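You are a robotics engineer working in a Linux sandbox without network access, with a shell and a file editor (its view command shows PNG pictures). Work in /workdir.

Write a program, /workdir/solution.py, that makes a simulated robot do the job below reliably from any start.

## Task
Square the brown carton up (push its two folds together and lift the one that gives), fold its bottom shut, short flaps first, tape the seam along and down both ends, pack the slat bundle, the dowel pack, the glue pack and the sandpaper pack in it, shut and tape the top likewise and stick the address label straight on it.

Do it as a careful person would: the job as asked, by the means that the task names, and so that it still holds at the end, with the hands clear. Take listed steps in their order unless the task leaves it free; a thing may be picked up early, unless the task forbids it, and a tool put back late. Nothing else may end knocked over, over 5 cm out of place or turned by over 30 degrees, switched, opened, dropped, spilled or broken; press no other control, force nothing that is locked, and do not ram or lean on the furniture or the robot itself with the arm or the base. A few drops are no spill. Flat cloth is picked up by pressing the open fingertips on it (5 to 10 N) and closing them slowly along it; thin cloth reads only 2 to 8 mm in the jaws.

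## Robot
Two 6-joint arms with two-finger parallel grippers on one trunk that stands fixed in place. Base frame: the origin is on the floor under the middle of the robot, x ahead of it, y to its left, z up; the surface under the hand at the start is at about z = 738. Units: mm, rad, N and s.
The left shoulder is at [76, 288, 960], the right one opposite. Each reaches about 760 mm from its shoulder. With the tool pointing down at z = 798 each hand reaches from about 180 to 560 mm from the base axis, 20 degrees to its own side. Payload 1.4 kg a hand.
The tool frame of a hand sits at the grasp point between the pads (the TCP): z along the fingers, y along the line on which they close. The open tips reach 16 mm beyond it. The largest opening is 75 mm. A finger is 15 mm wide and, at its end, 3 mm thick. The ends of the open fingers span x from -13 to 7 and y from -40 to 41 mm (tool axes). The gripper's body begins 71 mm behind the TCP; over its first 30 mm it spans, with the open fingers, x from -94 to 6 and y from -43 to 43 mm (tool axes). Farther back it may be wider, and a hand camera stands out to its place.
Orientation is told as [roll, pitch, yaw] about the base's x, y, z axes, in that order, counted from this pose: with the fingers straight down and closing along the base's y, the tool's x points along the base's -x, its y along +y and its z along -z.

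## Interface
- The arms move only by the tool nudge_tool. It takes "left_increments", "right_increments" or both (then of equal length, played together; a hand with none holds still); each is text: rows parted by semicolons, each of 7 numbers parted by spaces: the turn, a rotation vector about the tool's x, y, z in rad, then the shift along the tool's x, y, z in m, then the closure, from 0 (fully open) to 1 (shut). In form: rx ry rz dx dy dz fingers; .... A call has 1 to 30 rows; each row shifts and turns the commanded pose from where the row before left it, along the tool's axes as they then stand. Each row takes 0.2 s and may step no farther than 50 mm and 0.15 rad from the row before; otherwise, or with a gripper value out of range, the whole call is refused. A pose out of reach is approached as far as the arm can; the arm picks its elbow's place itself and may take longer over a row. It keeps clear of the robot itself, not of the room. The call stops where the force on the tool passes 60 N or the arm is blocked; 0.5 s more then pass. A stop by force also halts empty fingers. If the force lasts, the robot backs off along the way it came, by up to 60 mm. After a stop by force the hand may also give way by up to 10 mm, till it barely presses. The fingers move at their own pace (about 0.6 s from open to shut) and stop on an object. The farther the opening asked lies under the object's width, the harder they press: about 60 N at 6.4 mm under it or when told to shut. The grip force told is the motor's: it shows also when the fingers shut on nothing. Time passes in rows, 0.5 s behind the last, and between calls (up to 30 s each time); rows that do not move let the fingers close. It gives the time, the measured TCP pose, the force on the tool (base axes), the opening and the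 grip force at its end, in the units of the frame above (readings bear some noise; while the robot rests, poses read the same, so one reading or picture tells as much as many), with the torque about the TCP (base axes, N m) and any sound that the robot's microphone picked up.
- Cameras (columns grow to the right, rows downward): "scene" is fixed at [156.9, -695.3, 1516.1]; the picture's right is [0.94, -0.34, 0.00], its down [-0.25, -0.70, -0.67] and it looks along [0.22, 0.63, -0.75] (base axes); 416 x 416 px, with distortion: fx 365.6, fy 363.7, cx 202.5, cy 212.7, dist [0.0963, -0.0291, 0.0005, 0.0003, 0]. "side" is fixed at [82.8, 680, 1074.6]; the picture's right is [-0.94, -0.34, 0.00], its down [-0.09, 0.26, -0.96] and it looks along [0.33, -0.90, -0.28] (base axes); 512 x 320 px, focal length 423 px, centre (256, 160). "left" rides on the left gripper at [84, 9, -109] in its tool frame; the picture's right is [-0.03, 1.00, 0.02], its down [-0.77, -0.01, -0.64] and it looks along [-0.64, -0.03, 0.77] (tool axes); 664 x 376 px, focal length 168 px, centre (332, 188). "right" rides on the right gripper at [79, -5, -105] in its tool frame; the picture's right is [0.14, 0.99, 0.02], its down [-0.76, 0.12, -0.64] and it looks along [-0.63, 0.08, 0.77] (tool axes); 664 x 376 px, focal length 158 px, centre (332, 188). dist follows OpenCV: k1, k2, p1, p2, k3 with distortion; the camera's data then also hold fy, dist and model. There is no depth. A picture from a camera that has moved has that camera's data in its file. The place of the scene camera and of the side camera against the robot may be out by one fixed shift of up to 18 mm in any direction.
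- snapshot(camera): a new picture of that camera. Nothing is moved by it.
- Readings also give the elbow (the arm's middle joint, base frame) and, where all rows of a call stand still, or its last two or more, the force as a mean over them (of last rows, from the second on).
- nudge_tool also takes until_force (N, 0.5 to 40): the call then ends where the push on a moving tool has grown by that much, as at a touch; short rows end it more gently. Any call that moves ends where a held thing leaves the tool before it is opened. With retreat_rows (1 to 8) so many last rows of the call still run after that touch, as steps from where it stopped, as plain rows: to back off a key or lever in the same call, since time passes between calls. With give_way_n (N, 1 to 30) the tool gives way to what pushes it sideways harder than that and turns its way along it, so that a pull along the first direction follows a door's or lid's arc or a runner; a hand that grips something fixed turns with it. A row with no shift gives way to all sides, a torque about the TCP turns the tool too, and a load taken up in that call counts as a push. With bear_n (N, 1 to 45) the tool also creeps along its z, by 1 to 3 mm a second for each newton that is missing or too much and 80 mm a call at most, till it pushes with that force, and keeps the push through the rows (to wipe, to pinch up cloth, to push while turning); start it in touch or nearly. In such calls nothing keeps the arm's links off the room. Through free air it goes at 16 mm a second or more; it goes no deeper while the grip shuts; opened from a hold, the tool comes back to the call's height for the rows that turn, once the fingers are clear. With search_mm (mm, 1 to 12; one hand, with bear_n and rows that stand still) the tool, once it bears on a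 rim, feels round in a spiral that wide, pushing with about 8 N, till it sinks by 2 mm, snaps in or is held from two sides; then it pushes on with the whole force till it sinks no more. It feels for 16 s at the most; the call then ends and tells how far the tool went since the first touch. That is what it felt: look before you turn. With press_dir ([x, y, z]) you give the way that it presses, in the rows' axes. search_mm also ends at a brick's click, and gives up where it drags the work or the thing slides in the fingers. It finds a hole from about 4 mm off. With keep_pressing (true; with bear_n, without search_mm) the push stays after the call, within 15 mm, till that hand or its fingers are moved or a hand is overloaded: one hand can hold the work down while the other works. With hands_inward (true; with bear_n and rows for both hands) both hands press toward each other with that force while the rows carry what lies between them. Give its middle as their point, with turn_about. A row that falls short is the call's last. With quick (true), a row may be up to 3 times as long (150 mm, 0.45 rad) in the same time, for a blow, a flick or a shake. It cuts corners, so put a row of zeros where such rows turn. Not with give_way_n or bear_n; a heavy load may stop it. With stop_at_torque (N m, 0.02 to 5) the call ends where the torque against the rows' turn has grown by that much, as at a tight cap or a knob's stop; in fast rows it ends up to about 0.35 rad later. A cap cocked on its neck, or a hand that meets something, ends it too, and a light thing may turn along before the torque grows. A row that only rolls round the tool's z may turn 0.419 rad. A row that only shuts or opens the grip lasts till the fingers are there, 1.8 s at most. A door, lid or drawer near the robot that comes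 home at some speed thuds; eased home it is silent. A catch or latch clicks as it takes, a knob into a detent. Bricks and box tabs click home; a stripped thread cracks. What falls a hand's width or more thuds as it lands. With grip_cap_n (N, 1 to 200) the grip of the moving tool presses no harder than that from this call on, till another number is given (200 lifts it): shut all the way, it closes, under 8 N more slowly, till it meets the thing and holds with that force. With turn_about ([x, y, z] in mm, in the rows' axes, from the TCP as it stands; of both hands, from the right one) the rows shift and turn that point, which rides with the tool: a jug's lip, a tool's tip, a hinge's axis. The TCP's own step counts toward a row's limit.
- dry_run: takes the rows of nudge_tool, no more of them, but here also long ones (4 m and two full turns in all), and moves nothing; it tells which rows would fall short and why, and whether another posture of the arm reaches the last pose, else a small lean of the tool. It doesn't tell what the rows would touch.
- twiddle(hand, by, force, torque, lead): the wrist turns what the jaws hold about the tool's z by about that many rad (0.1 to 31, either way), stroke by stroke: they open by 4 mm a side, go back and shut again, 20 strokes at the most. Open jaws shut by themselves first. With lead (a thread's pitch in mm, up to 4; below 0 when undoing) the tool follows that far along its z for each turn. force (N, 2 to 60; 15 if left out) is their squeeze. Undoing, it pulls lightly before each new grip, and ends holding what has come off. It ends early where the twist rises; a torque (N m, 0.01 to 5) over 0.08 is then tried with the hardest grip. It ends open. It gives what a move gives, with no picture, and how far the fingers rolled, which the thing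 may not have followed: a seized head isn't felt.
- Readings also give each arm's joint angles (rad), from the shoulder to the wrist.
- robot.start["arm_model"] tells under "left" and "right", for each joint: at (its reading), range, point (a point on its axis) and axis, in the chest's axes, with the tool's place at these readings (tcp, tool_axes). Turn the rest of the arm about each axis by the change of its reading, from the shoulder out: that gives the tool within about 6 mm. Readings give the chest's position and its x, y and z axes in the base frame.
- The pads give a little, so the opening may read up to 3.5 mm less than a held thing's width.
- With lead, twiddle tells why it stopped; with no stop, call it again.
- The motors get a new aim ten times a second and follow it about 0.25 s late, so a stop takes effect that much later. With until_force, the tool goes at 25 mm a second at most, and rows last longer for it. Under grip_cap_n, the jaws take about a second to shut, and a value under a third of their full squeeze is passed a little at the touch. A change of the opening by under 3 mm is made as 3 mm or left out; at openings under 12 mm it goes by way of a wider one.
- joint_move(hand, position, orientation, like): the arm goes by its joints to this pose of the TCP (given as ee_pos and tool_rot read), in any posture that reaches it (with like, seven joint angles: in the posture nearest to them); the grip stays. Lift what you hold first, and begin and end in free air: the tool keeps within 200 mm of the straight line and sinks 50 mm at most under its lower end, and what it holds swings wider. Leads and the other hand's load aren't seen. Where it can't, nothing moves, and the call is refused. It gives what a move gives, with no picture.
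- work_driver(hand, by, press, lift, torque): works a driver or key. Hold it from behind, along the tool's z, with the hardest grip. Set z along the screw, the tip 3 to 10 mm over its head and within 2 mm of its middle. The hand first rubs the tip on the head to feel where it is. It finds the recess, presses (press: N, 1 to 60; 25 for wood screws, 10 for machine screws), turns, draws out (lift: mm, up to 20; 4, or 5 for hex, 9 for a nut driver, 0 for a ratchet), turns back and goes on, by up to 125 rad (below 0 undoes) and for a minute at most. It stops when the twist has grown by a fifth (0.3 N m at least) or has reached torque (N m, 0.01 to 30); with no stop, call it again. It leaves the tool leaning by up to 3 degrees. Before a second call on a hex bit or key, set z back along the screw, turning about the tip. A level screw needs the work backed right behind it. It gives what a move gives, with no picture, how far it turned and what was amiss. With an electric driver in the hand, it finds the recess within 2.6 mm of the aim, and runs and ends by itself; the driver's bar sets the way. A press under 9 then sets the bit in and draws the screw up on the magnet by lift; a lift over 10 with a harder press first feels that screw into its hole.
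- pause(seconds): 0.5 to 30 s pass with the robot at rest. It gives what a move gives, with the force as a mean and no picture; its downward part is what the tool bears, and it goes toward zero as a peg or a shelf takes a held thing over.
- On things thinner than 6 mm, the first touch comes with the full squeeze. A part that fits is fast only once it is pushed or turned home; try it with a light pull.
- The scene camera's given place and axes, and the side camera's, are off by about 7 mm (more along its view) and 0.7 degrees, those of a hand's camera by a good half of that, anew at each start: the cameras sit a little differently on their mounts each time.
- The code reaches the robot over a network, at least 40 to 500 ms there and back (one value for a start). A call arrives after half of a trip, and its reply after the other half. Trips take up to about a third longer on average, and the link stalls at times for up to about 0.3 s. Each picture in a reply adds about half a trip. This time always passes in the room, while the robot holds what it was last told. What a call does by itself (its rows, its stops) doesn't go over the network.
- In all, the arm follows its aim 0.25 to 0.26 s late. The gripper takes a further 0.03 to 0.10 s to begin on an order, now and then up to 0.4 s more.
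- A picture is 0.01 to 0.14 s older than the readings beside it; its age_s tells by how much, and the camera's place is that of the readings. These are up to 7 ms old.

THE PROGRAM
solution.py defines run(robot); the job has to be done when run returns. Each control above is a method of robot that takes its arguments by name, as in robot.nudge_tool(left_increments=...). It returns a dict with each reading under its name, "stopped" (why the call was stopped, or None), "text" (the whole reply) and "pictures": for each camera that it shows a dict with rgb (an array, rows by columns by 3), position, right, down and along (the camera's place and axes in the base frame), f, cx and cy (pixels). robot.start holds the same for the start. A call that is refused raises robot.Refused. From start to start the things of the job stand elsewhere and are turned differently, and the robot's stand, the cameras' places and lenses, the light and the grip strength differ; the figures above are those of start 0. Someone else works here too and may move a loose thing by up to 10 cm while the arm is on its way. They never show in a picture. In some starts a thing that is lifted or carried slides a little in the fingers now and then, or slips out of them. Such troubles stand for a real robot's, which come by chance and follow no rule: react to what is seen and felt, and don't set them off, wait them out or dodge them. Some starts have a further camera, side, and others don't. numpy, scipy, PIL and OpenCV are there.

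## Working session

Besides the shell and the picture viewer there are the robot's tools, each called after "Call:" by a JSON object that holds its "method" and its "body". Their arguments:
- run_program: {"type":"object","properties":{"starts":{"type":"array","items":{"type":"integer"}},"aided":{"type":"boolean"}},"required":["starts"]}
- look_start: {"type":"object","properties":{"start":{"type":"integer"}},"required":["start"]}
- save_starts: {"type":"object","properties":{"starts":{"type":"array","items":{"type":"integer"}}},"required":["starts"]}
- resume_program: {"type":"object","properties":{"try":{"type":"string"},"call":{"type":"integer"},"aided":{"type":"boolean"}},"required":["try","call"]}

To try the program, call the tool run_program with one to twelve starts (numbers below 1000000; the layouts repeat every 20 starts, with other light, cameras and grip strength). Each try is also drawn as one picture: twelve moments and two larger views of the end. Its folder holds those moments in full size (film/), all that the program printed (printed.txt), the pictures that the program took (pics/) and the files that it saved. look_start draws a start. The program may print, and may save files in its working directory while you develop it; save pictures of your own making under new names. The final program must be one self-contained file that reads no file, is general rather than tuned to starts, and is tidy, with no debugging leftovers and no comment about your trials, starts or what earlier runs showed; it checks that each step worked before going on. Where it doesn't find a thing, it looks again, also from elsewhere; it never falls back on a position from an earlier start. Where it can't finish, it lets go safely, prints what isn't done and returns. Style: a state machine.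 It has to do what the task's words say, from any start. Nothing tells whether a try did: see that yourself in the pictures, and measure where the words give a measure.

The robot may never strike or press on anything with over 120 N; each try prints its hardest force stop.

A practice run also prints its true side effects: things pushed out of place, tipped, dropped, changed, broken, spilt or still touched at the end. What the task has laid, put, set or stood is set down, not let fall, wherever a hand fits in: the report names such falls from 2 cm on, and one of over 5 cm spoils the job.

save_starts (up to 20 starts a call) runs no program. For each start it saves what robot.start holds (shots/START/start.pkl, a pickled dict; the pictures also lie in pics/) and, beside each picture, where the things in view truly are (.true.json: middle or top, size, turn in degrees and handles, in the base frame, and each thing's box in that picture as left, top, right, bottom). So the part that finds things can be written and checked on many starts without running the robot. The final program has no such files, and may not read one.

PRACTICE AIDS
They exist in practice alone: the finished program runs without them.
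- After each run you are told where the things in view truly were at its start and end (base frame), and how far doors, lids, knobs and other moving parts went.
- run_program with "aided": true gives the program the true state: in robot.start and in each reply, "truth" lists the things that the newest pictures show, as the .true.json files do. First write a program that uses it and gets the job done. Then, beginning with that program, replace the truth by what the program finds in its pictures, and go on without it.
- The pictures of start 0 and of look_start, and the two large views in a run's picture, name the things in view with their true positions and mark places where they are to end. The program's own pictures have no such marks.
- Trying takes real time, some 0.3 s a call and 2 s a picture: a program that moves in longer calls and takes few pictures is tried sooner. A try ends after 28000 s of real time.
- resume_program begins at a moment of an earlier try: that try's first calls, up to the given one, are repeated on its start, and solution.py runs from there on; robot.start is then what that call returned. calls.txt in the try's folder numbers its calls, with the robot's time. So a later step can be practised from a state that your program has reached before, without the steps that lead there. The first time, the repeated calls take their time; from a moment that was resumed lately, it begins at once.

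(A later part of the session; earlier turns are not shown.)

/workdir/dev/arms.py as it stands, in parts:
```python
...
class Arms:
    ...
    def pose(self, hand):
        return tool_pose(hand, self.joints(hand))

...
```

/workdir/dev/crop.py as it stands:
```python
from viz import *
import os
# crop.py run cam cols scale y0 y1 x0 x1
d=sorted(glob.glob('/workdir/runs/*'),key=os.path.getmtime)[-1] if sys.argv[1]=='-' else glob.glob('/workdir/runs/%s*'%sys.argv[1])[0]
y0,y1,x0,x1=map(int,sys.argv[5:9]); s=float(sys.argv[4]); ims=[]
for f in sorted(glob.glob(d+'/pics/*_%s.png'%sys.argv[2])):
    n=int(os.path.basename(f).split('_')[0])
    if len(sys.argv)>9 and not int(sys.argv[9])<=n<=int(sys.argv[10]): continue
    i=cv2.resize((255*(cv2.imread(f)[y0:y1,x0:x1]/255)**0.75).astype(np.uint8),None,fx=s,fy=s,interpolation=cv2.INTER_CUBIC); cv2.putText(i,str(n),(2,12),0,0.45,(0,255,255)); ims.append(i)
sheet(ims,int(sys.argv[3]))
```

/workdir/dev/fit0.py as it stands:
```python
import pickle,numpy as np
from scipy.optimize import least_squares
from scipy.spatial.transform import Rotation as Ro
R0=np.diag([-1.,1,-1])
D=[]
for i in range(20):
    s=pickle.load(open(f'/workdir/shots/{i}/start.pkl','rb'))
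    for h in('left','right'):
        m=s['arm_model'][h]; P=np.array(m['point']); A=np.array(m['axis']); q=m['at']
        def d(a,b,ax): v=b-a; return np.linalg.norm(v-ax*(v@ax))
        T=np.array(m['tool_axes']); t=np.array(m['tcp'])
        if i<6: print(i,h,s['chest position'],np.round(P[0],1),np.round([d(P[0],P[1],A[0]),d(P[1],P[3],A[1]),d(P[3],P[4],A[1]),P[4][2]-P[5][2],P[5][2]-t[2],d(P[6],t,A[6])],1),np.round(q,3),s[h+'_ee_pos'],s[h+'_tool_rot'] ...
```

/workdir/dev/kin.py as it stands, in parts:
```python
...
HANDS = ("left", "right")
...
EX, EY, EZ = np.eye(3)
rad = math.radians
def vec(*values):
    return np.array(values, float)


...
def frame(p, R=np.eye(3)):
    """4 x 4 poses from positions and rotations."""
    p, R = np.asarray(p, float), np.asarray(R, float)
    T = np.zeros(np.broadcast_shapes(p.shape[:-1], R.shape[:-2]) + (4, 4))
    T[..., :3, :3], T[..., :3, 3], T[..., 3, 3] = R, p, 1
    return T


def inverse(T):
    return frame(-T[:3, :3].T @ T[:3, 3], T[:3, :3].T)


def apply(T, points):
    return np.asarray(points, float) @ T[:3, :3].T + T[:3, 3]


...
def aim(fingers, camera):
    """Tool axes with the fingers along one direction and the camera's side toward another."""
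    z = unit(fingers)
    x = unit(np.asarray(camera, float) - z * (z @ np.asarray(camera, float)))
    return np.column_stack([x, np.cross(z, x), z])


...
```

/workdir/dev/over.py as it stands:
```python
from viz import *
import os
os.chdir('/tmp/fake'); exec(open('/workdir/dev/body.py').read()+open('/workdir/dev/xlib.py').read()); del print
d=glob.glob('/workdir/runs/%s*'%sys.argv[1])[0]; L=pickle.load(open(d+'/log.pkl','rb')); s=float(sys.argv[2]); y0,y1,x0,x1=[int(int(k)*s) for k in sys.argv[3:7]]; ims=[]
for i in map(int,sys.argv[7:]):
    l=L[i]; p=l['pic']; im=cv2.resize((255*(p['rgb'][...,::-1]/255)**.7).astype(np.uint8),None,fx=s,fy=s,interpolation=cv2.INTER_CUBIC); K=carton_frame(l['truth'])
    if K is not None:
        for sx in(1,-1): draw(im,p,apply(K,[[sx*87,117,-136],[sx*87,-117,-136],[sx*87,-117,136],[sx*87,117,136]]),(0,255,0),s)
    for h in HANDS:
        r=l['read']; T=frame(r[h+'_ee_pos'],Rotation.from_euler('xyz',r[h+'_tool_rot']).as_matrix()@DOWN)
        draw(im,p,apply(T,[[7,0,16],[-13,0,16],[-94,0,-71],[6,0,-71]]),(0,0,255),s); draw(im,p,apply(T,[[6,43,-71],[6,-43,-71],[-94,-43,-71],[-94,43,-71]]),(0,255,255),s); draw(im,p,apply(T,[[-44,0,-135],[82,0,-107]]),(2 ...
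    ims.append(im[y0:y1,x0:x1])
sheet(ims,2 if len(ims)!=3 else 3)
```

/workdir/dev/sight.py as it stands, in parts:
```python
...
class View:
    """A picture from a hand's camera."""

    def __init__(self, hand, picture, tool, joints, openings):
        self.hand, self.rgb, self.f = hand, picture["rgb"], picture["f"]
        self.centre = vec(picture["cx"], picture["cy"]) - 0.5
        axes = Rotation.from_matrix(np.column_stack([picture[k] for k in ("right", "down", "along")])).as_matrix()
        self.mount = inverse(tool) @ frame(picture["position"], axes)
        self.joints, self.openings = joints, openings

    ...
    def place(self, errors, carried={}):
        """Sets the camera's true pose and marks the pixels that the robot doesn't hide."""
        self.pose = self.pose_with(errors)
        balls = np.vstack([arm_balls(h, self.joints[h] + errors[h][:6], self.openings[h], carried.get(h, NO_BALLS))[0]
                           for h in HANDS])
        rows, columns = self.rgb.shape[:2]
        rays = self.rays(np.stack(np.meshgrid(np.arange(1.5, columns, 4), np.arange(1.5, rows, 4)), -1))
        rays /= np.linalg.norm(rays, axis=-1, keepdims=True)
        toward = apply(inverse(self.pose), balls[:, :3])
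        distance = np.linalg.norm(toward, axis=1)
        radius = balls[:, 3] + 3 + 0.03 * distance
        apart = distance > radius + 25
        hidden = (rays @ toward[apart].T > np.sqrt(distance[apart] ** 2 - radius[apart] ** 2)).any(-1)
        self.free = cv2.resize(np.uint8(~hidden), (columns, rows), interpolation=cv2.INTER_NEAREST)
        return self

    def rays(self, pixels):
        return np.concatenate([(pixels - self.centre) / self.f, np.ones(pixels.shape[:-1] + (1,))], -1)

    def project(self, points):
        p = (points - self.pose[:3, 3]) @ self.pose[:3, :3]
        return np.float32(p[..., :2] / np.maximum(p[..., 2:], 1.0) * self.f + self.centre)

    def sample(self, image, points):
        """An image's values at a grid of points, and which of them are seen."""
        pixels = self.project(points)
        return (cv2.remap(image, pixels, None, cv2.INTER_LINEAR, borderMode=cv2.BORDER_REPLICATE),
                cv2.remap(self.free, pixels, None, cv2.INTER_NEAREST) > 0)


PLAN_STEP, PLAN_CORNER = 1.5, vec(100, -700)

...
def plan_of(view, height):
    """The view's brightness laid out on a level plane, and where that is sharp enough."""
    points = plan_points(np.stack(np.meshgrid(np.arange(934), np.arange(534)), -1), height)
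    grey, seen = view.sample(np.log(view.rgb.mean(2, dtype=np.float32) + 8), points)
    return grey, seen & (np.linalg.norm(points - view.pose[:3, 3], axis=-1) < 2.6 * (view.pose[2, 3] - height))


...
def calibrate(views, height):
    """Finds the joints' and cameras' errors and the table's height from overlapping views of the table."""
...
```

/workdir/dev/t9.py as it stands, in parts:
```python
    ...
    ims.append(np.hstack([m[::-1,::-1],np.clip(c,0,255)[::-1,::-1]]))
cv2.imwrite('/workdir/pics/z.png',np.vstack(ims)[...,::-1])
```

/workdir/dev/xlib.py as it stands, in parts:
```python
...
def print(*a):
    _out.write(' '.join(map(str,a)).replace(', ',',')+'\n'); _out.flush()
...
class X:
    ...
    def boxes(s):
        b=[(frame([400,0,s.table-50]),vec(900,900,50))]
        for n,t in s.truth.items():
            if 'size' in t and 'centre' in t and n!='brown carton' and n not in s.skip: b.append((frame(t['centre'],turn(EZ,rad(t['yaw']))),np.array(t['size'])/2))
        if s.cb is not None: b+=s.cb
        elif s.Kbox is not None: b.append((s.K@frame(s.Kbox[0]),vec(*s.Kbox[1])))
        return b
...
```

```bash
cd /workdir; for r in 033 037 038 039 040 041; do echo "=== $r"; d=$(ls -d runs/${r}_*); sed -n '/^def main/,$p' $d/solution.py | grep -v '^CMD' | head -60; done; echo == flip1; cat dev/x_flip1.py | head -40; echo == flip2; cat dev/x_flip2.py
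```

```text
=== 033
def main(x):
    x.snap('scene','side'); B=upB(x.K)
    def fold(side,steps,ang,r=64,hold=8):
        R={}; top=steps[-1][0]
        def pt(h,a,out=0): return apply(flap_frame(B,side[h],a),[6+out,0,r])
        R=best_pair({h:[(pt(h,a,o),carton_boxes(B,ang(a))) for a,o in[(steps[0][0],20)]+[(s[0],0) for s in steps]] for h in HANDS})
        def P(h,a,F=0,out=0): return leaning(h,frame(pt(h,a,out)-R[h]@TIP,R[h]),-F*flap_frame(B,side[h],a)[:3,0],TIP)
        a0=steps[0][0]; x.cb=carton_boxes(B,ang(a0))
        for h in HANDS: x.travel(h,P(h,a0,0,25),1)
        for a,F in steps[1:]:
            x.go(*[[P(h,k,F) for k in np.linspace(a0,a,6)] for h in HANDS]); a0=a; x.snap('side')
        x.r.pause(seconds=hold); x.snap('side')
        x.go(*[[P(h,k) for k in np.linspace(top,top/2,8)]+[P(h,top/2,0,30)] for h in HANDS],quiet=True); x.snap('side')
    x.go(right=shifted(x.cmd['right'],[-25,-15,0]),quiet=True)
    fold({'right':0,'left':2},((70,0),(100,3),(130,4),(145,5),(158,6)),lambda a:[a,0,a,0],42)
    x.r.pause(seconds=10); x.snap('side')
    x.go(*[shifted(x.cmd[h],B[:3,:3]@[-SIDE[h]*60,0,15]) for h in HANDS],quiet=True); B=upB(x.K)
    fold({'right':3,'left':1},((0,0),(20,1),(40,2),(60,3),(80,4),(92,5)),lambda a:[85,a,85,a])
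=== 037
def main(x):
    x.snap('scene','side'); x.cb=carton_boxes(upB(x.K),[90,0,90,0])
    x.travel('right',frame([330,-280,1000],aim([.4,0,-1],-EX)))
    a=crease(x,'left',3,[90,0,90,0]); b=crease(x,'left',1,[90,0,90,a])
    fold(x,{'right':3,'left':1},((20,0),(45,2),(70,3),(92,6)),lambda a:[90,a,90,a],r=62)
=== 038
def main(x):
    x.snap('scene','side'); B=upB(x.K); C=B@frame([0,0,52.5]); x.cb=carton_boxes(B,[90,50,90,50])
    g=x.truth['red tape gun']=dict(centre=[478,-415,770],size=[307,125,58],yaw=58); G=frame(g['centre'],turn(EZ,rad(g['yaw'])))
    x.travel('right',shifted(G@GT,[0,0,90])); x.go(gr=0,n=3,quiet=True)
    R=C[:3,:3]@turn(EY,-rad(30))@DOWN; L=frame(apply(C,[-92,0,4])-R@TIP,R)
    x.travel('left',shifted(L,[0,0,70])); x.go(gl=0,n=3,quiet=True)
    x.go(right=G@GT,left=leaning('left',L,-5*EZ,TIP),step=12); x.go(left=leaning('left',L,-14*EZ,TIP),gr=1,n=5); x.snap('left')
    x.go(right=shifted(G@GT,[0,0,150]),step=15,quiet=True); x.skip=('red tape gun',); x.carried={'left':NO_BALLS,'right':GUN_BALLS}
    x.travel('right',gunN(C,[180,0,-20],45))
    go=lambda *a,**k: gungo(x,C,*a,**k)
    go(([150,0,-55],45),cams=('side',)); go(([137,0,-55],45,(-5,0,0)),cams=('side',)); x.r.pause(seconds=1)
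    go(([137,0,-5],45,(-5,0,0)))
    go([([124+13*math.cos(a),0,13*math.sin(a)],45,(-5*math.cos(a),0,-5*math.sin(a))) for a in np.linspace(0,1.57,5)]+[([110,0,13],40,(-1,0,-6))])
    go(([40,0,13],25,(-1,0,-6)),cams=('left','side')); go(([30,0,50],25),cams=('left','side','scene'))
=== 039
def main(x):
    x.snap('scene','side'); B=upB(x.K); x.cb=carton_boxes(B,[90,48,90,53]); G,PP=pinch_grips(117); T=flap_frame(B,1,48)@G[PP.index((75,102,1))]
    x.travel('right',frame([330,-330,1000],aim([.4,0,-1],-EX)))
    x.travel('left',T@frame([0,0,-50]),.6); x.go(left=T,quiet=True); x.go(gl=1,n=4); B2=frame([420,0,877],turn(EZ,rad(-39)))
    x.go(left=[blend(B,B2,s)@inverse(B)@T for s in np.linspace(0,1,10)]); x.go(gl=.6,n=3,quiet=True); x.go(left=x.cmd['left']@frame([0,0,-50]),quiet=True)
    x.snap('side'); B=upB(x.K) if not hasattr(x.r,'rep') else B2; C=B@frame([0,0,52.5]); x.cb=carton_boxes(B,[90,50,90,50])
    g=x.truth['red tape gun']=dict(centre=[478,-415,770],size=[307,125,58],yaw=58); G=frame(g['centre'],turn(EZ,rad(g['yaw'])))
    x.travel('right',shifted(G@GT,[0,0,90])); x.go(gr=0,n=3,quiet=True)
    R=C[:3,:3]@turn(EY,-rad(30))@DOWN; L=frame(apply(C,[-92,0,4])-R@TIP,R)
    x.travel('left',shifted(L,[0,0,70])); x.go(gl=0,n=3,quiet=True)
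    x.go(right=G@GT,left=leaning('left',L,-5*EZ,TIP),step=12); x.go(left=leaning('left',L,-14*EZ,TIP),gr=1,n=5); x.snap('left')
    x.go(right=shifted(G@GT,[0,0,150]),step=15,quiet=True); x.skip=('red tape gun',); x.carried={'left':NO_BALLS,'right':GUN_BALLS}
    x.travel('right',gunN(C,[180,0,-20],45))
    go=lambda *a,**k: gungo(x,C,*a,**k)
    go(([150,0,-55],45),cams=()); go(([137,0,-55],45,(-2.5,0,0)),cams=())
    go([([137,0,-10],45,(-2.5,0,0)),([137,0,10],45,(-1,0,0)),([135,0,30],45,(0,0,1))],cams=())
    go([([112,0,32],42,(0,0,1))]); go([([108,0,13],40,(0,0,0))],cams=()); go([([100,0,13],40,(0,0,-3))],cams=())
    go(([50,0,13],40,(0,0,-3)),cams=('left','side'))
    x.go(left=shifted(L,[0,0,8]),quiet=True); x.go(left=shifted(L,[-20,70,40]),quiet=True); x.snap('left')
    x.cb=carton_boxes(B,[90,90,90,90]); x.travel('left',tool_pose('left',[-.3,.5,1.3,1.0,.9,1.3]))
    go(([-60,0,13],15,(0,0,-3))); go(([-118,0,13],0,(0,0,-3)),cams=()); go([([-124,0,13],0,(0,0,0)),([-140,0,5],-16)]); go(([-137,0,-55],-16))
    for t in (-8,0,8,16): go(([-137,0,-55],t),cams=())
    go(([-160,0,-40],20)); go([([-170,0,50],30),([0,0,60],45),([200,0,40],45)],step=30,cams=('left','side','scene'))
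=== 040
def main(x):
    x.snap('scene','side'); B=upB(x.K); C=B@frame([0,0,52.5]); x.cb=carton_boxes(B,[90,90,90,90])
    x.skip=('red tape gun',); x.carried={'left':NO_BALLS,'right':GUN_BALLS}
    go=lambda *a,**k: gungo(x,C,*a,**{'cams':(),**k})
    W=[([137,0,25],45),([60,0,40],40),([-100,0,13],20),([-137,0,0],-14),([-137,0,-60],-14),([-160,0,-50],0)]
    RB=arm_balls('right',joints_for('right',np.array([gunN(C,*w) for w in W]))[0],22,GUN_BALLS)
    P=frame(apply(C,[0,66,0])-ALL_TURNS@TIP,ALL_TURNS); S,q=rate('left',P,x.boxes()); I=np.flatnonzero(S>10); LB=arm_balls('left',q[I],0)
    g=np.min([gap_between(LB,b[None]) for b in RB],0); i=(np.minimum(g,30)-10*ALL_TURNS[I,2,2]).argmax(); L=P[I[i]]; print('turn',g[i],dsc(L[:3,:3]))
    x.travel('left',shifted(L,[0,0,40]),1); x.go(left=L,quiet=True); x.go(left=leaning('left',L,-15*EZ,TIP))
    go(([165,0,-70],45)); go(([140,0,-70],45))
    for F in (2,3,4,5,6): go(([137,0,-70],45,(-F,0,0)))
    for z in range(-60,1,10): go(([137,0,z],45,(-5,0,0)))
    go(([160,0,0],45)); go([([160,0,60],45),([-100,0,60],20)],step=25); go(([-100,0,20],20))
    for s in (-100,-110,-120): go(([s,0,20],10,(0,0,-5)))
    go([([-120,0,30],0),([-165,0,30],-14),([-165,0,-5],-14),([-148,0,-5],-14)])
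    for F in (2,3,4,5): go(([-145,0,-5],-14,(F,0,0)))
    for z in range(-15,-66,-10): go(([-145,0,z],-14,(5,0,0)))
    go(([-175,0,-60],-14)); go([([-170,0,50],20),([0,0,60],45),([200,0,40],45)],step=30)
    x.go(left=shifted(L,[0,0,40]),quiet=True); x.travel('left',view('left',apply(C,[-260,0,30]),apply(C,[-120,0,-40])),0); x.snap('left','side','right')
'''
'''

=== 041
def main(x):
    x.snap('scene','side'); B=upB(x.K); x.cb=carton_boxes(B,[90,90,90,90])
    x.skip=('red tape gun',); x.carried={'left':NO_BALLS,'right':GUN_BALLS}
    G=frame([478,-415,770],turn(EZ,rad(58))); com=apply(inverse(GT),[15,-5,0]); W=lambda T:leaning('right',T,4.5*EZ,com)
    x.travel('right',W(shifted(G@GT,[0,0,100]))); x.go(right=W(shifted(G@GT,[0,0,3])),step=12); x.go(right=G@GT,n=4); x.go(gr=.2,n=4,quiet=True); x.go(right=shifted(G@GT,[0,0,100]),quiet=True)
    x.skip=(); x.carried={h:NO_BALLS for h in HANDS}; x.snap('right')
    drag(x,B,frame([400,0,B[2,3]],turn(EZ,rad(-90))))
    B=upB(x.K); x.cb=carton_boxes(B,[90,90,90,90])
    quarter(x,B[:3,3],math.atan2(B[1,0],B[0,0]),-1,128,89); x.cb=None; x.Kbox=((0,0,42),(89,124,95))
    d=-x.K[:3,1]*np.sign(x.K[1,1])
    quarter(x,apply(x.K,[0,0,8]),math.atan2(d[1],d[0]),-1,89,61)
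    x.snap('scene')

== flip1
SHOW+=['red tape gun']
def drag(x,B,goal,top=52.5,F=4):
    a0=math.atan2(B[1,0],B[0,0]); Bs=[blend(B,goal,s) for s in np.linspace(0,1,8)]; pt={'left':[-85,0,top],'right':[85,0,top]}
    R=best_pair({h:[(apply(b,pt[h]),[(b,vec(124,89,top-3))]) for b in (Bs[0],Bs[4],Bs[-1])] for h in HANDS},turns={h:ALL_TURNS[ALL_TURNS[:,2,2]<-.7] for h in HANDS})
    P=lambda h,b,f=0:leaning(h,frame(apply(b,pt[h])-R[h]@TIP,R[h]),-f*EZ,TIP)
    for h in HANDS: x.travel(h,shifted(P(h,B),[0,0,30]),1)
    x.go(*[P(h,B) for h in HANDS],quiet=True); x.go(*[P(h,B,F) for h in HANDS]); x.go(*[[P(h,b,F) for b in Bs] for h in HANDS],step=12)
    A=goal
    for k in range(3):
        x.snap('side'); N=upB(x.K,-80); A=frame(A[:3,3]+goal[:3,3]-N[:3,3],goal[:3,:3]@N[:3,:3].T@A[:3,:3]); x.go(*[P(h,A,F) for h in HANDS],step=8,quiet=True)
    x.go(*[[P(h,goal,F),shifted(P(h,goal),[0,0,40])] for h in HANDS],quiet=True); x.snap('side')
def quarter(x,ctr,psi,d,h0,h1,F=7,g=.4):
    """turn by 90 deg about long axis through ctr; h0,h1 = (below, beside) extents"""
    G={}
    for h in HANDS:
        s=1 if h=='right' else -1; R=turn(EX,rad(330 if d>0 else 60))@aim([-s,0,0],[0,0,1])@turn(EY,rad(-30)); G[h]=frame(vec(124*s,0,0)-R@TIP,R)
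    def P(h,a,f=0,out=0,up=0):
        s=1 if h=='right' else -1
        B=frame([ctr[0],ctr[1],x.table+h0*math.cos(rad(a))+h1*math.sin(rad(a))+up],turn(EZ,psi)@turn(EX,rad(d*a)))
        return leaning(h,shifted(B@G[h],B[:3,0]*s*out),-B[:3,0]*s*f+(0,0,.5*(up>0)),TIP)
    for h in HANDS: x.travel(h,P(h,0,0,30),g)
    x.go(*[P(h,0) for h in HANDS],step=10,quiet=True); x.go(*[P(h,0,F) for h in HANDS],n=4); x.snap('side')
    for a0 in (0,30,60):
        x.go(*[[P(h,a,F,up=10) for a in np.linspace(a0,a0+30,7)] for h in HANDS]); x.snap('side')
    x.go(*[P(h,90,F,up=-2) for h in HANDS],n=3,quiet=True); x.go(*[[P(h,90),P(h,90,0,30)] for h in HANDS],step=10,quiet=True); x.snap('side')
def main(x):
    x.snap('scene','side'); B=upB(x.K); x.cb=carton_boxes(B,[90,90,90,90])
    drag(x,B,frame([400,0,B[2,3]],turn(EZ,rad(-90))))
    B=upB(x.K); x.cb=carton_boxes(B,[90,90,90,90])
    quarter(x,B[:3,3],math.atan2(B[1,0],B[0,0]),-1,128,89); x.cb=None; x.Kbox=((0,0,42),(89,124,95))
    d=-x.K[:3,1]*np.sign(x.K[1,1])
    quarter(x,apply(x.K,[0,0,8]),math.atan2(d[1],d[0]),-1,89,61)
    x.snap('scene')
== flip2
SHOW+=['red tape gun']
def drag(x,B,goal,top=52.5,F=4):
    a0=math.atan2(B[1,0],B[0,0]); Bs=[blend(B,goal,s) for s in np.linspace(0,1,8)]; pt={'left':[-85,0,top],'right':[85,0,top]}
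    R=best_pair({h:[(apply(b,pt[h]),[(b,vec(124,89,top-3))]) for b in (Bs[0],Bs[4],Bs[-1])] for h in HANDS},turns={h:ALL_TURNS[ALL_TURNS[:,2,2]<-.7] for h in HANDS})
    P=lambda h,b,f=0:leaning(h,frame(apply(b,pt[h])-R[h]@TIP,R[h]),-f*EZ,TIP)
    for h in HANDS: x.travel(h,shifted(P(h,B),[0,0,30]),1)
    x.go(*[P(h,B) for h in HANDS],quiet=True); x.go(*[P(h,B,F) for h in HANDS]); x.go(*[[P(h,b,F) for b in Bs] for h in HANDS],step=12)
    A=goal
    for k in range(3):
        x.snap('side'); N=upB(x.K,-80); A=frame(A[:3,3]+goal[:3,3]-N[:3,3],goal[:3,:3]@N[:3,:3].T@A[:3,:3]); x.go(*[P(h,A,F) for h in HANDS],step=8,quiet=True)
    x.go(*[[P(h,goal,F),shifted(P(h,goal),[0,0,40])] for h in HANDS],quiet=True); x.snap('side')
def quarter(x,ctr,psi,d,h0,h1,F=7,g=.4,first=0):
    """turn by 90 deg about long axis through ctr; h0,h1 = (below, beside) extents"""
    G={}
    for h in HANDS:
        s=1 if h=='right' else -1; R=turn(EX,rad(330 if d>0 else 60))@aim([-s,0,0],[0,0,1])@turn(EY,rad(-30)); G[h]=frame(vec(124*s,0,0)-R@TIP,R)
    def P(h,a,f=0,out=0,up=0):
        s=1 if h=='right' else -1
        B=frame([ctr[0],ctr[1],x.table+h0*math.cos(rad(a))+h1*math.sin(rad(a))+up],turn(EZ,psi)@turn(EX,rad(d*a)))
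        return leaning(h,shifted(B@G[h],B[:3,0]*s*out),-B[:3,0]*s*f+(0,0,.5*(up>0)),TIP)
    F=7; x.go(*[P(h,0,F) for h in HANDS],n=4,quiet=True)
    x.go(*[P(h,0,F,up=22) for h in HANDS],step=5,quiet=True); x.snap('side')
    x.go(*[[P(h,a,F,up=22-89*math.sin(rad(a))) for a in np.linspace(0,8,8)] for h in HANDS]); x.snap('side')
    x.go(*[[P(h,a,F,up=22-89*math.sin(rad(a))) for a in np.linspace(8,0,8)] for h in HANDS],quiet=True); x.snap('side')
    x.go(*[P(h,0,F,up=70) for h in HANDS],step=5,quiet=True); x.snap('side'); x.r.pause(seconds=6); x.snap('side')
    x.go(*[P(h,0,F) for h in HANDS],step=10,quiet=True);  x.go(*[[P(h,0),P(h,0,0,30)] for h in HANDS],step=10,quiet=True); x.snap('side')
    x.go(gl=1,gr=1,n=4,quiet=True); B=upB(x.K,-90); R={h:x.cmd[h][:3,:3] for h in HANDS}
    def Q(h,y,z,f=0,out=0):
        s=1 if h=='right' else -1
        return leaning(h,frame(apply(B,[s*(124+out),y,z-136])-R[h]@TIP,R[h]),-B[:3,0]*s*f,TIP)
    x.go(*[[Q(h,-55,125,0,30),Q(h,-55,125)] for h in HANDS],step=10,quiet=True); x.go(*[Q(h,-55,125,F) for h in HANDS],n=4)
    for y,z in ((-45,150),(-35,175),(-25,200),(-25,215),(-25,142)):
        x.go(*[Q(h,y,z,F) for h in HANDS],step=5); x.snap('side')
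    x.go(*[[Q(h,y,z),Q(h,y,z,0,30)] for h in HANDS],step=10,quiet=True); x.snap('side')
def main(x):
    x.snap('side'); B=upB(x.K); x.cb=carton_boxes(B,[90,90,90,90])
    quarter(x,B[:3,3],math.atan2(B[1,0],B[0,0]),-1,128,89)
```

```bash
cd /workdir/dev; mkdir -p old; mv cal?.py t?.py e_047* p_047* fit0.py x0.py x_tape.py over.py crop.py old/ 2>/dev/null
cat > sv.py <<'E'
"""survey data loader"""
import pickle,sys,time,glob,os
DEBUG=lambda *a:None
exec(''.join(open('/workdir/dev/%s.py'%n).read() for n in('kin','body','sight') ))
np.set_printoptions(precision=1,suppress=True,linewidth=200)
def load(i):
    D,tr=pickle.load(open(glob.glob('/workdir/runs/04[89]_start%d/survey.pkl'%i)[0],'rb')); V=[]
    for d in D: v=View.__new__(View); v.__dict__.update(d); V.append(v)
    return V,tr
E
cat > c1.py <<'E'
from sv import *
from multiprocessing import Pool
cv2.setNumThreads(1)
def f(i):
    V,tr=load(i); t=time.time(); e,z,s=calibrate(V,740); zt=tr['brown carton']['foot_top_z'][0]
    print(i,'z %.1f'%(z-zt),'share %.2f'%s,*[np.degrees(e[h][:6]) for h in HANDS],'%.0fs'%(time.time()-t),flush=True); return e,z
pickle.dump(Pool(2).map(f,range(20),1),open('cal.pkl','wb'))
E
OMP_NUM_THREADS=1 python3 c1.py
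```

```text
1 z -3.6 share 0.65 [ 0.1  0.   0.1  0.5  1.6 -3.9] [-1.  -0.4  0.   2.1 -2.5 -0.9] 7s
0 z -0.4 share 0.83 [ 0.5 -0.6  0.   0.6  0.8  0.3] [ 0.3 -0.3 -0.1  1.4  1.6  2.8] 7s
3 z -1.1 share 0.69 [-1.7 -0.3 -0.2  2.7  1.3 -1.4] [ 1.9 -0.5 -0.2 -2.2 -1.  -0.3] 7s
2 z -1.4 share 0.85 [-0.4 -0.2 -0.1  0.  -2.4 -2. ] [-0.4 -0.5 -0.3  2.3  1.1  5.1] 7s
4 z -1.4 share 0.75 [-2.3 -0.2  0.2  5.5  1.6  0.2] [ 2.4 -0.6 -0.2 -2.8 -1.2  0.2] 7s
5 z -3.0 share 0.80 [ 1.9 -0.8  0.2 -2.3 -0.4  1.2] [-2.9 -0.  -0.   3.5 -1.7  0.5] 7s
6 z 4.2 share 0.73 [-1.7 -0.6  0.8  1.4  0.3  1.4] [ 1.1 -0.4 -0.3 -0.3  1.4  1.1] 7s
7 z -1.3 share 0.74 [-1.3 -0.3  0.4  1.4 -2.1 -1. ] [ 0.9 -0.1 -0.  -0.4  1.5  4.6] 7s
8 z -4.7 share 0.81 [-0.6 -0.4  0.1 -1.1 -0.5  1.4] [ 0.5 -0.1 -0.2 -2.5  0.5  1.3] 7s
9 z -1.4 share 0.79 [-0.6 -0.5  0.3  0.2 -1.1 -3.7] [-0.2 -0.6  0.2 -0.2 -0.6 -0.3] 8s
10 z 4.4 share 0.70 [ 1.1 -1.  -0.1 -2.1 -2.3  0.8] [-1.5 -0.4 -0.   1.3  1.7  2.5] 7s
11 z -0.6 share 0.85 [ 0.9 -0.8  0.1  2.   0.7 -1.2] [-0.8 -0.6  0.   3.1 -0.7 -3.1] 7s
12 z 6.7 share 0.74 [-0.9 -0.5  0.3  3.3  0.9  4.7] [-0.1  0.  -0.   1.4 -1.  -1.3] 7s
13 z -1.2 share 0.79 [-1.9 -0.2  0.2  0.8 -1.7 -0.2] [ 0.5 -0.5 -0.  -0.8 -0.7  0.1] 7s
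14 z -1.4 share 0.87 [-2.8 -0.6  0.5  4.6 -1.5 -1.3] [ 2.1 -0.8  0.  -1.1 -0.8 -1.5] 7s
15 z 0.9 share 0.79 [-0.3 -0.7  0.5  1.8 -0.1  1.2] [-0.  -0.4  0.   1.1 -0.1  2. ] 7s
16 z -6.0 share 0.79 [ 0.5 -0.2  0.  -0.   1.  -0.8] [-0.6 -0.3 -0.1  1.  -0.   1.2] 7s
17 z -2.4 share 0.82 [ 0.4 -0.7  0.2 -0.  -1.7 -3.9] [-1.1  0.3  0.1  2.6  1.1  1.2] 7s
18 z -1.7 share 0.86 [ 0.6 -0.8 -0.3 -4.3 -2.   1.4] [-1.4 -0.7 -0.4 -0.   1.1 -1.9] 7s
19 z -4.4 share 0.80 [-2.9  0.  -0.1  3.3 -2.3  6.2] [ 2.  -0.6 -0.1 -2.3  1.6  1.6] 7s
```

```bash
cd /workdir/dev; cat > m1.py <<'E'
from sv import *
C=pickle.load(open('cal.pkl','rb')); ims=[]
for i in map(int,sys.argv[1:]):
    V,tr=load(i); e,zt=C[i]; V=[v.place(e) for v in V]
    st=3.2; X,Y=np.meshgrid(np.arange(950,-150,-st),np.arange(800,-800,-st),indexing='ij'); P=np.stack([X,Y,X*0+zt+5],-1); S=[];W=[]
    for v in V:
        im,ok=v.sample(v.rgb,P); d=np.linalg.norm(P-v.pose[:3,3],axis=-1); S.append(im); W.append(ok*((v.pose[2,3]-zt)/d)**6)
    S=np.float32(S); W=np.float32(W)[...,None]; m=(S*W).sum(0)/(W.sum(0)+1e-12); m=np.ascontiguousarray(np.uint8(255*(m/255)**.75))
    px=lambda p:(int((800-p[1])/st),int((950-p[0])/st))
    for s in (1,-1): cv2.circle(m,px((60,300*s)),int(490/st),(0,255,255),1)
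    cv2.rectangle(m,px((167,442)),px((-77,-442)),(255,0,0),1); cv2.putText(m,str(i),(5,20),0,.7,(255,255,0),2); ims.append(m)
cv2.imwrite('/workdir/pics/z.png',np.vstack([np.hstack(ims[k:k+4]) for k in range(0,len(ims),4)])[...,::-1])
E
python3 m1.py 0 1 2 3 4 5 6 7 8 9 10 11; cp ../pics/z.png ../pics/z1.png; python3 m1.py 12 13 14 15 16 17 18 19
```

```text
(no output)
```

View /workdir/pics/z1.png

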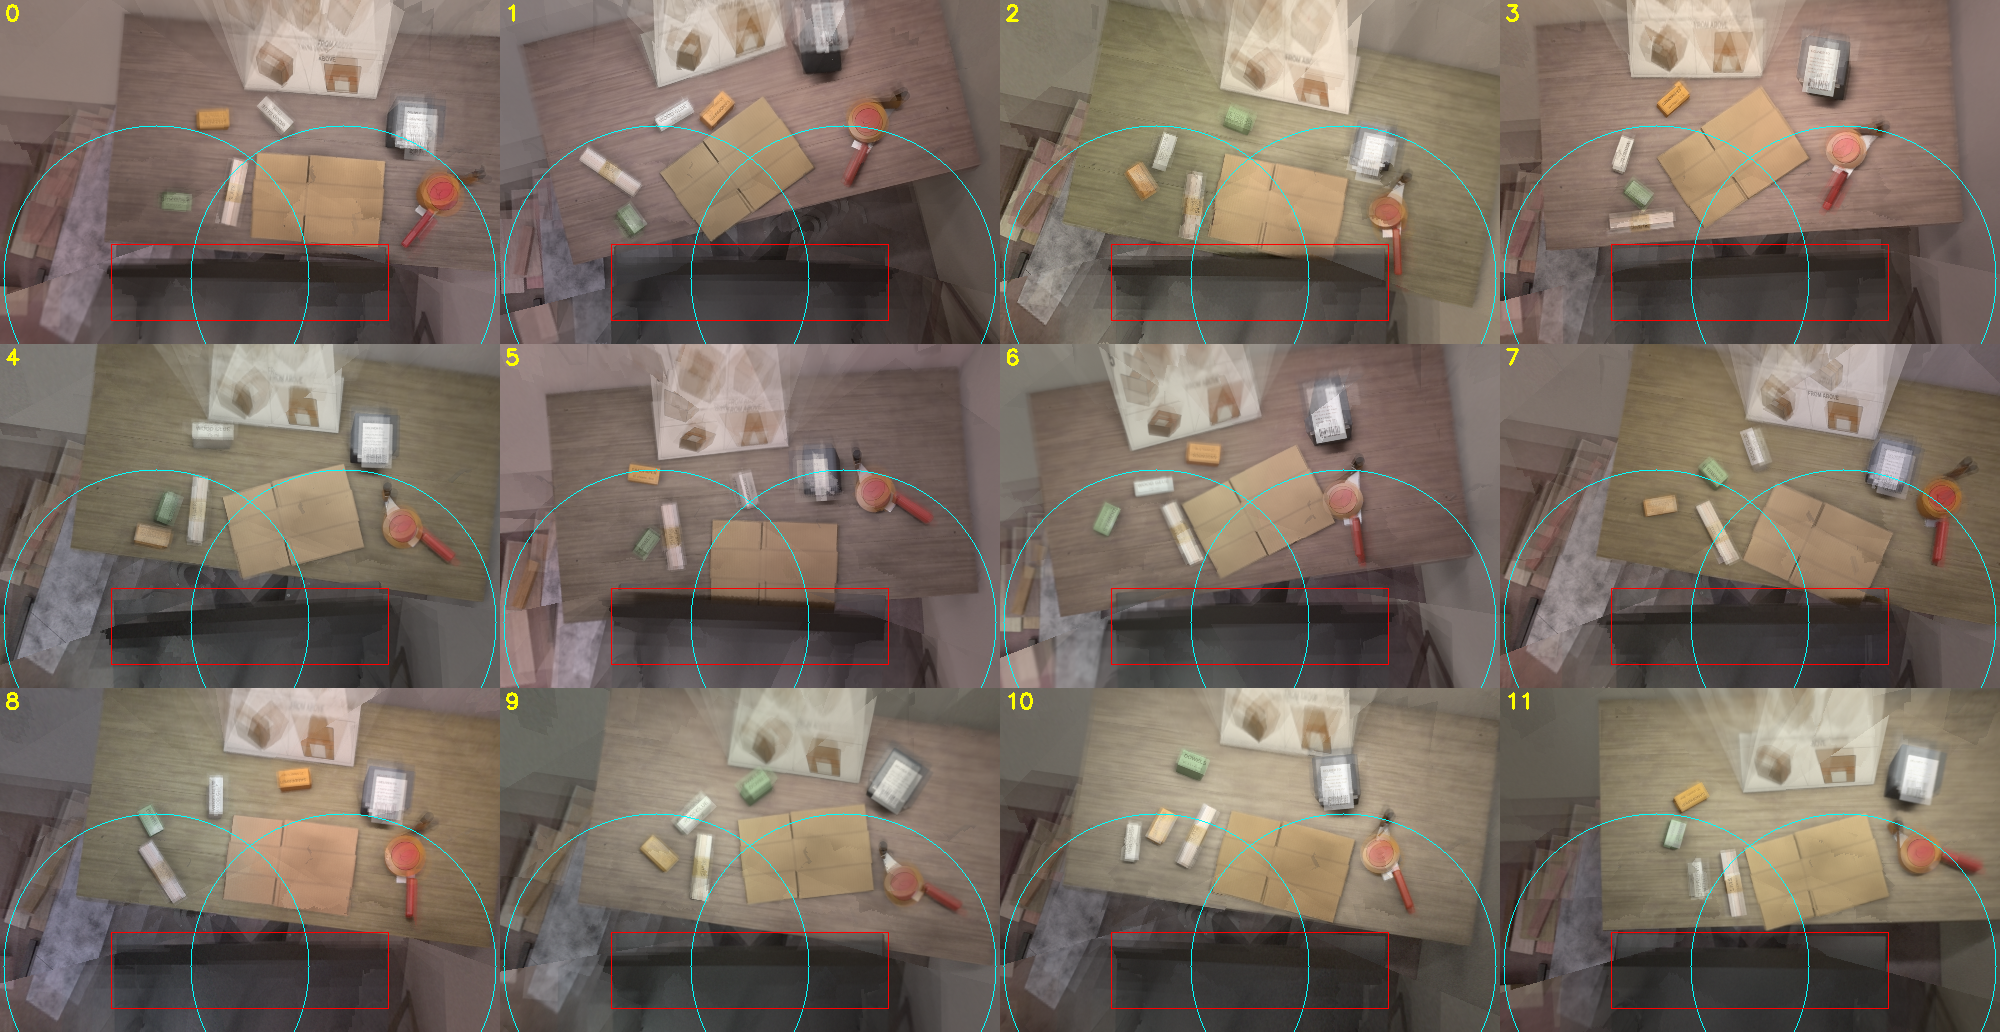

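View /workdir/pics/z.png

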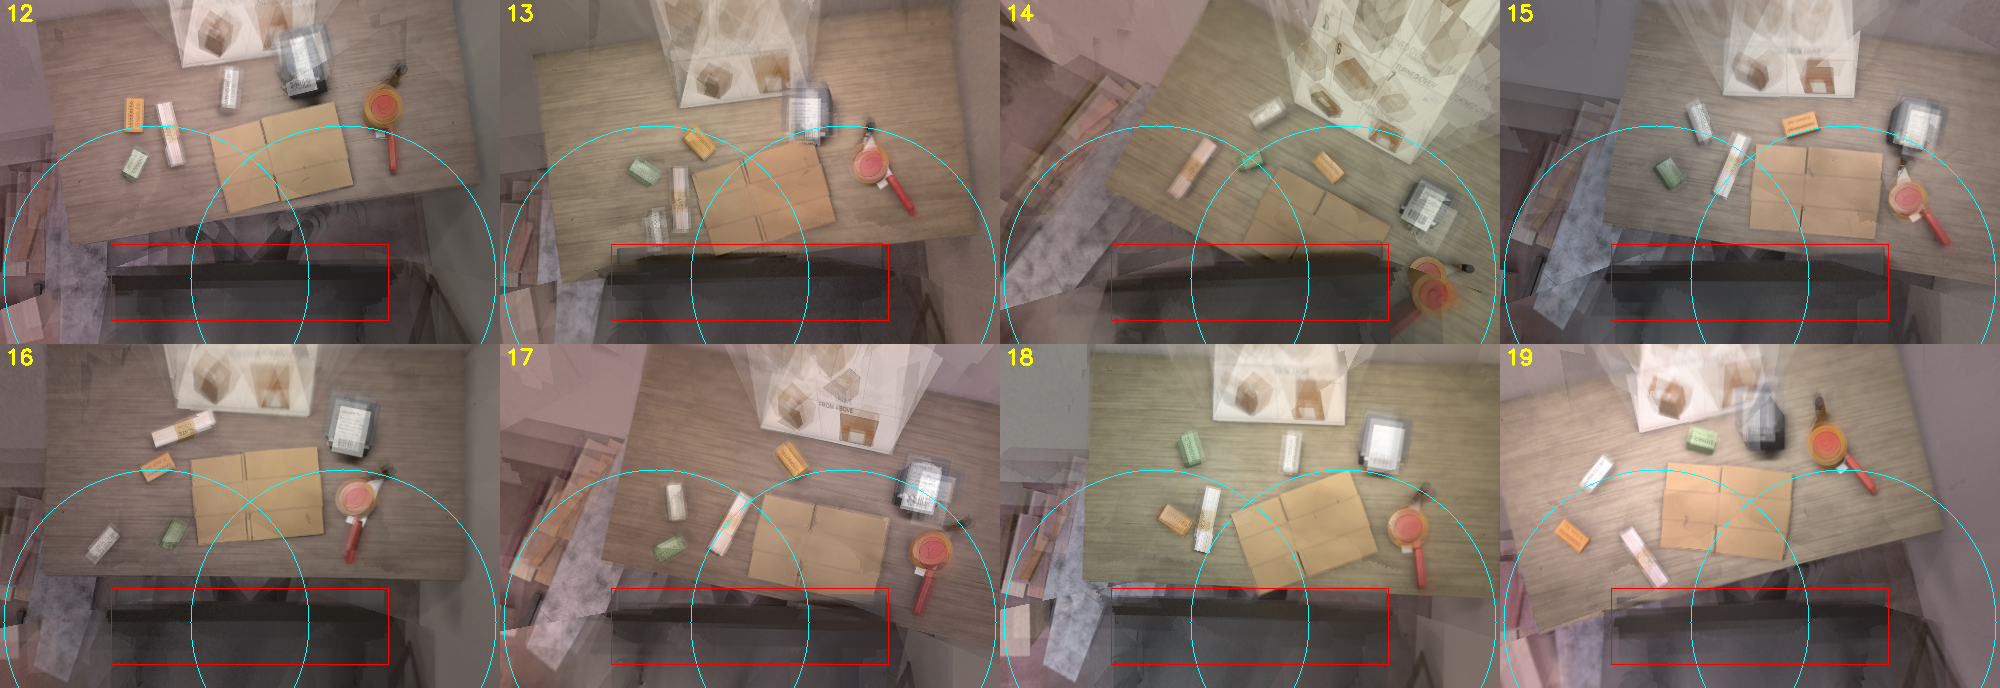

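```bash
cd /workdir/dev
cat > find.py <<'E'


# ---------------------------------------------------------------- fitting shapes made of boxes to pictures
def about(axis, angles):
    """Poses that are turned about the axis number 0, 1 or 2."""
    angles = np.asarray(angles, float)
    T = frame(np.zeros(angles.shape + (3,)))
    i, j = (axis + 1) % 3, (axis + 2) % 3
    T[..., i, i] = T[..., j, j] = np.cos(angles)
    T[..., j, i], T[..., i, j] = np.sin(angles), -np.sin(angles)
    return T


def placed(x, y, z, yaw=0.0):
    return frame(np.stack(np.broadcast_arrays(x, y, z), -1)) @ about(2, yaw)


def yaw_of(T):
    return np.arctan2(T[..., 1, 0], T[..., 0, 0])


def first_hit(eye, rays, poses, halves):
    """How many of its own lengths each ray goes before it meets a box."""
    start = np.einsum("ba,bac->bc", eye - poses[:, :3, 3], poses[:, :3, :3])[:, None]
    slowness = 1 / (rays @ poses[:, :3, :3] + 1e-9)
    middle, span = -start * slowness, halves[:, None] * np.abs(slowness)
    near, far = (middle - span).max(-1), (middle + span).min(-1)
    return np.where((near < far) & (far > 0), near, np.inf).min(0)


def edge_points(halves, spacing):
    """Points along the edges of boxes: the box, the edge's axis and the place in half sizes."""
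    rows = np.array([(box, axis, *np.roll(((2 * k + 1) / n - 1, u, v), axis))
                     for (box, axis), n in np.ndenumerate(np.int32(2 * halves / spacing + 0.5))
                     for k in range(n) for u in (-1, 1) for v in (-1, 1)])
    return rows[:, 0].astype(int), rows[:, 1].astype(int), rows[:, 2:]


class Outline:
    """The edges of a shape as the views see them, and how well the pictures bear them out for nearby shapes."""

    def __init__(self, shape, values, views, tint, blur, inner):
        self.shape, self.tint, self.inner, self.probes = shape, tint, inner, []
        poses, halves = (a[0] for a in shape(values[None]))
        self.box, axis, self.place = edge_points(halves, max(6.0, halves.sum() / 100))
        points, ways = self.points(values[None])[0], poses[self.box, :3, axis]
        for view in views:
            eye = view.pose[:3, 3]
            pixels = view.project(points)
            along = view.project(points + ways) - pixels
            length = np.linalg.norm(along, axis=1, keepdims=True) + 1e-6
            scale = view.f / np.linalg.norm(points - eye, axis=1, keepdims=True)
            reach = np.maximum(1.0, blur * scale)
            across = np.float32(along[:, ::-1] * (1, -1) / length * reach)
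            sides = [np.isfinite(first_hit(eye, view.rays(pixels + s * across) @ view.pose[:3, :3].T, poses, halves))
                     for s in (1, -1, 0.5 / reach, -0.5 / reach)]
            rim = (sides[0] != sides[1]) & (sides[2] != sides[3])
            used = view.shows(pixels + across) & view.shows(pixels - across) & (rim | (inner > 0))
            used &= first_hit(eye, points - eye, poses, halves) > 0.998
            if used.any():
                self.probes.append((view, used, across[used], (rim * (2.0 * sides[0] - 1))[used], np.minimum(length, 0.8)[used, 0]))

    def points(self, values):
        poses, halves = self.shape(values)
        return np.einsum("cnab,cnb->cna", poses[:, self.box, :3, :3], halves[:, self.box] * self.place) + poses[:, self.box, :3, 3]

    def support(self, values):
        points, total = self.points(values), np.zeros(len(values))
        for view, used, across, rim, weight in self.probes:
            pixels = view.project(points[:, used])
            step = view.colours(pixels + across) - view.colours(pixels - across)
            contrast = rim * (step @ self.tint)
            total += contrast / (np.abs(contrast) + 0.3) @ weight
        return total

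    def length(self):
        return sum(probe[-1].sum() for probe in self.probes)


def fit_shape(shape, guess, spread, views, tint, blurs=(12, 8, 6, 4, 3, 2, 1, 1, 1), inner=0.0):
    """The values near a guess with which a shape best fits the views, and how well it does."""
    rng, guess, spread = np.random.default_rng(0), np.array(guess, float), np.array(spread, float)
    mean, scatter = np.zeros(len(guess)), np.eye(len(guess))
    for blur in blurs:
        outline = Outline(shape, guess + mean * spread, views, tint, blur, inner)
        tries = np.vstack([mean, rng.multivariate_normal(mean, scatter, 250)])
        best = tries[np.argsort(0.3 * (tries ** 2).sum(1) - outline.support(guess + tries * spread))[:20]]
        mean, scatter = best.mean(0), 0.8 * np.cov(best.T) + 0.2 * scatter
    values = guess + mean * spread
    return values, outline.support(values[None])[0] / (outline.length() + 3)


MAP_STEP = 4.0
MAP = np.stack(np.meshgrid(np.arange(-160, 960, MAP_STEP), np.arange(-800, 720, MAP_STEP), [0.0], indexing="ij"), -1)[:, :, 0]


def colour_map(views, height):
    """The colours on a level plane, mostly from the views that look down most steeply, and where any view sees it."""
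    total, weights, points = 0.0, 0.0, MAP + (0, 0, height)
    for view in views:
        pixels = view.project(points)
        weight = view.shows(pixels) * ((view.pose[2, 3] - height) ** 2 / ((points - view.pose[:3, 3]) ** 2).sum(-1)) ** 4
        total, weights = total + weight[..., None] * view.colours(pixels), weights + weight
    return np.float32(total / (weights[..., None] + 1e-12)), weights > 1e-5


def covered(points, boxes, margin=0.0):
    """Which points lie over or under one of these upright boxes."""
    inside = np.zeros(points.shape[:-1], bool)
    for pose, half in boxes:
        inside |= (np.abs((points - pose[:3, 3]) @ pose[:3, :2]) < half[:2] + margin).all(-1)
    return inside


def spot(boxes, image, valid, allowed, yaws):
    """Where (x, y, yaw) the plan of some boxes stands out most from what lies round it, and by how much."""
    size = int(max(np.linalg.norm(np.abs(pose[:2, 3]) + half[:2]) for pose, half in boxes) / MAP_STEP) + 8
    patch = MAP[:2 * size + 1, :2 * size + 1] - MAP[size, size]
    layers, best = np.float32(np.dstack([image * valid, image * image * valid, valid])), (None, -np.inf)
    for yaw in yaws:
        turned = [(about(2, yaw) @ pose, half) for pose, half in boxes]
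        parts = []
        for kernel in (covered(patch, turned, -2), covered(patch, turned, 20) & ~covered(patch, turned, 4)):
            first, second, share = np.moveaxis(cv2.filter2D(layers, -1, np.float32(kernel / kernel.sum()), borderType=cv2.BORDER_CONSTANT), -1, 0)
            share = np.maximum(share, 1e-3)
            parts.append((first / share, np.sqrt(np.abs(second / share - (first / share) ** 2)), share))
        (inside, uneven, inside_share), (ring, _, ring_share) = parts
        score = np.where(allowed & (inside_share > 0.5) & (ring_share > 0.3), (inside - ring - 0.5 * uneven) * inside_share, -1)
        if score.max() > best[1]:
            best = vec(*MAP.reshape(-1, 3)[score.argmax(), :2], yaw), score.max()
    return best
E
python3 - <<'E'
s=open('sight.py').read()
old=s[s.index('    def sample(self'):s.index('PLAN_STEP, PLAN')]
new='''    def colours(self, pixels):
        return cv2.remap(self.image, pixels, None, cv2.INTER_LINEAR, borderMode=cv2.BORDER_REPLICATE)

    def shows(self, pixels):
        return cv2.remap(self.free, pixels.reshape(-1, *pixels.shape[-2:]), None, cv2.INTER_NEAREST).reshape(pixels.shape[:-1]) > 0


'''
s=s.replace(old,new)
s=s.replace('''self.hand, self.rgb, self.f = hand, picture["rgb"], picture["f"]''','''self.hand, self.image, self.f = hand, np.log(np.float32(picture["rgb"]) + 8), picture["f"]''').replace('self.rgb.shape','self.image.shape')
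s=s.replace('"""A picture from a hand\'s camera."""','"""A picture from a hand\'s camera. Its colours are logarithms, so that shade leaves their differences alone."""')
s=s.replace('''    grey, seen = view.sample(np.log(view.rgb.mean(2, dtype=np.float32) + 8), points)
    return grey, seen & (np.linalg.norm(points - view.pose[:3, 3], axis=-1) < 2.6 * (view.pose[2, 3] - height))''','''    pixels = view.project(points)
    sharp = np.linalg.norm(points - view.pose[:3, 3], axis=-1) < 2.6 * (view.pose[2, 3] - height)
    return view.colours(pixels).mean(-1), view.shows(pixels) & sharp''')
open('sight.py','w').write(s)
s=open('sv.py').read()
s=s.replace("('kin','body','sight')","('kin','body','sight','find')").replace("V.append(v)","v.image=np.log(np.float32(v.rgb)+8); V.append(v)")
open('sv.py','w').write(s)
E
cat > m2.py <<'E'
from sv import *
C=pickle.load(open('cal.pkl','rb')); ims=[]
for i,n in((3,'red tape gun'),(9,'red tape gun'),(5,'label feeder'),(14,'label feeder'),(14,'carton leaflet'),(9,'slat bundle')):
    V,tr=load(i); e,zt=C[i]; V=[v.place(e) for v in V]; c=np.array(tr[n]['centre'])[None]; r=max(tr[n]['size'])*.6
    P=c+np.random.randn(50,3)*r*(.4,.4,.1)
    W=sorted(V,key=lambda v:np.linalg.norm(v.pose[:3,3]-c)-600*v.shows(v.project(P)).mean())[:2]
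    for v in W:
        R=aim(c[0]-v.pose[:3,3],EZ); g=np.linspace(-r,r,330); X,Y=np.meshgrid(g,g); ims.append(np.exp(v.colours(v.project(c+X[...,None]*R[:,1]-Y[...,None]*R[:,0])))-8)
cv2.imwrite('/workdir/pics/z.png',np.vstack([np.hstack(ims[k:k+4]) for k in range(0,len(ims),4)])[...,::-1])
for i in range(20):
    V,tr=load(i); f=tr['label feeder']; l=tr['address label']; F=placed(*f['centre'],rad(f['yaw'])); lf=tr['carton leaflet']
    print(i,f['size'],l['size'],apply(inverse(F),l['centre']),l['yaw']-f['yaw'],f['yaw'],lf['yaw'],lf['size'],tr['red tape gun']['size'],tr['brown carton']['size'],[list(map(int,tr[n]['size'])) for n in('slat bundle','dowel pack','glue pack','sandpaper pack')])
E
python3 m2.py | sed 's/\.0//g; s/, /,/g'
```

```text
0 [120,118,75] [76,114,0] [ -0.2 -26.1  38. ] 0 -94 -94 [420,193,265] [307,125,58] [240,101,4] [[200,45,23],[84,47,32],[109,40,34],[99,51,24]][ WARN:0@0.881] global loadsave.cpp:1063 imwrite_ Unsupported depth image for selected encoder is fallbacked to CV_8U.
Traceback (most recent call last):
  File "/workdir/dev/m2.py", line 11, in <module>
    V,tr=load(i); f=tr['label feeder']; l=tr['address label']; F=placed(*f['centre'],rad(f['yaw'])); lf=tr['carton leaflet']
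                    ~~^^^^^^^^^^^^^^^^
KeyError: 'label feeder'
```

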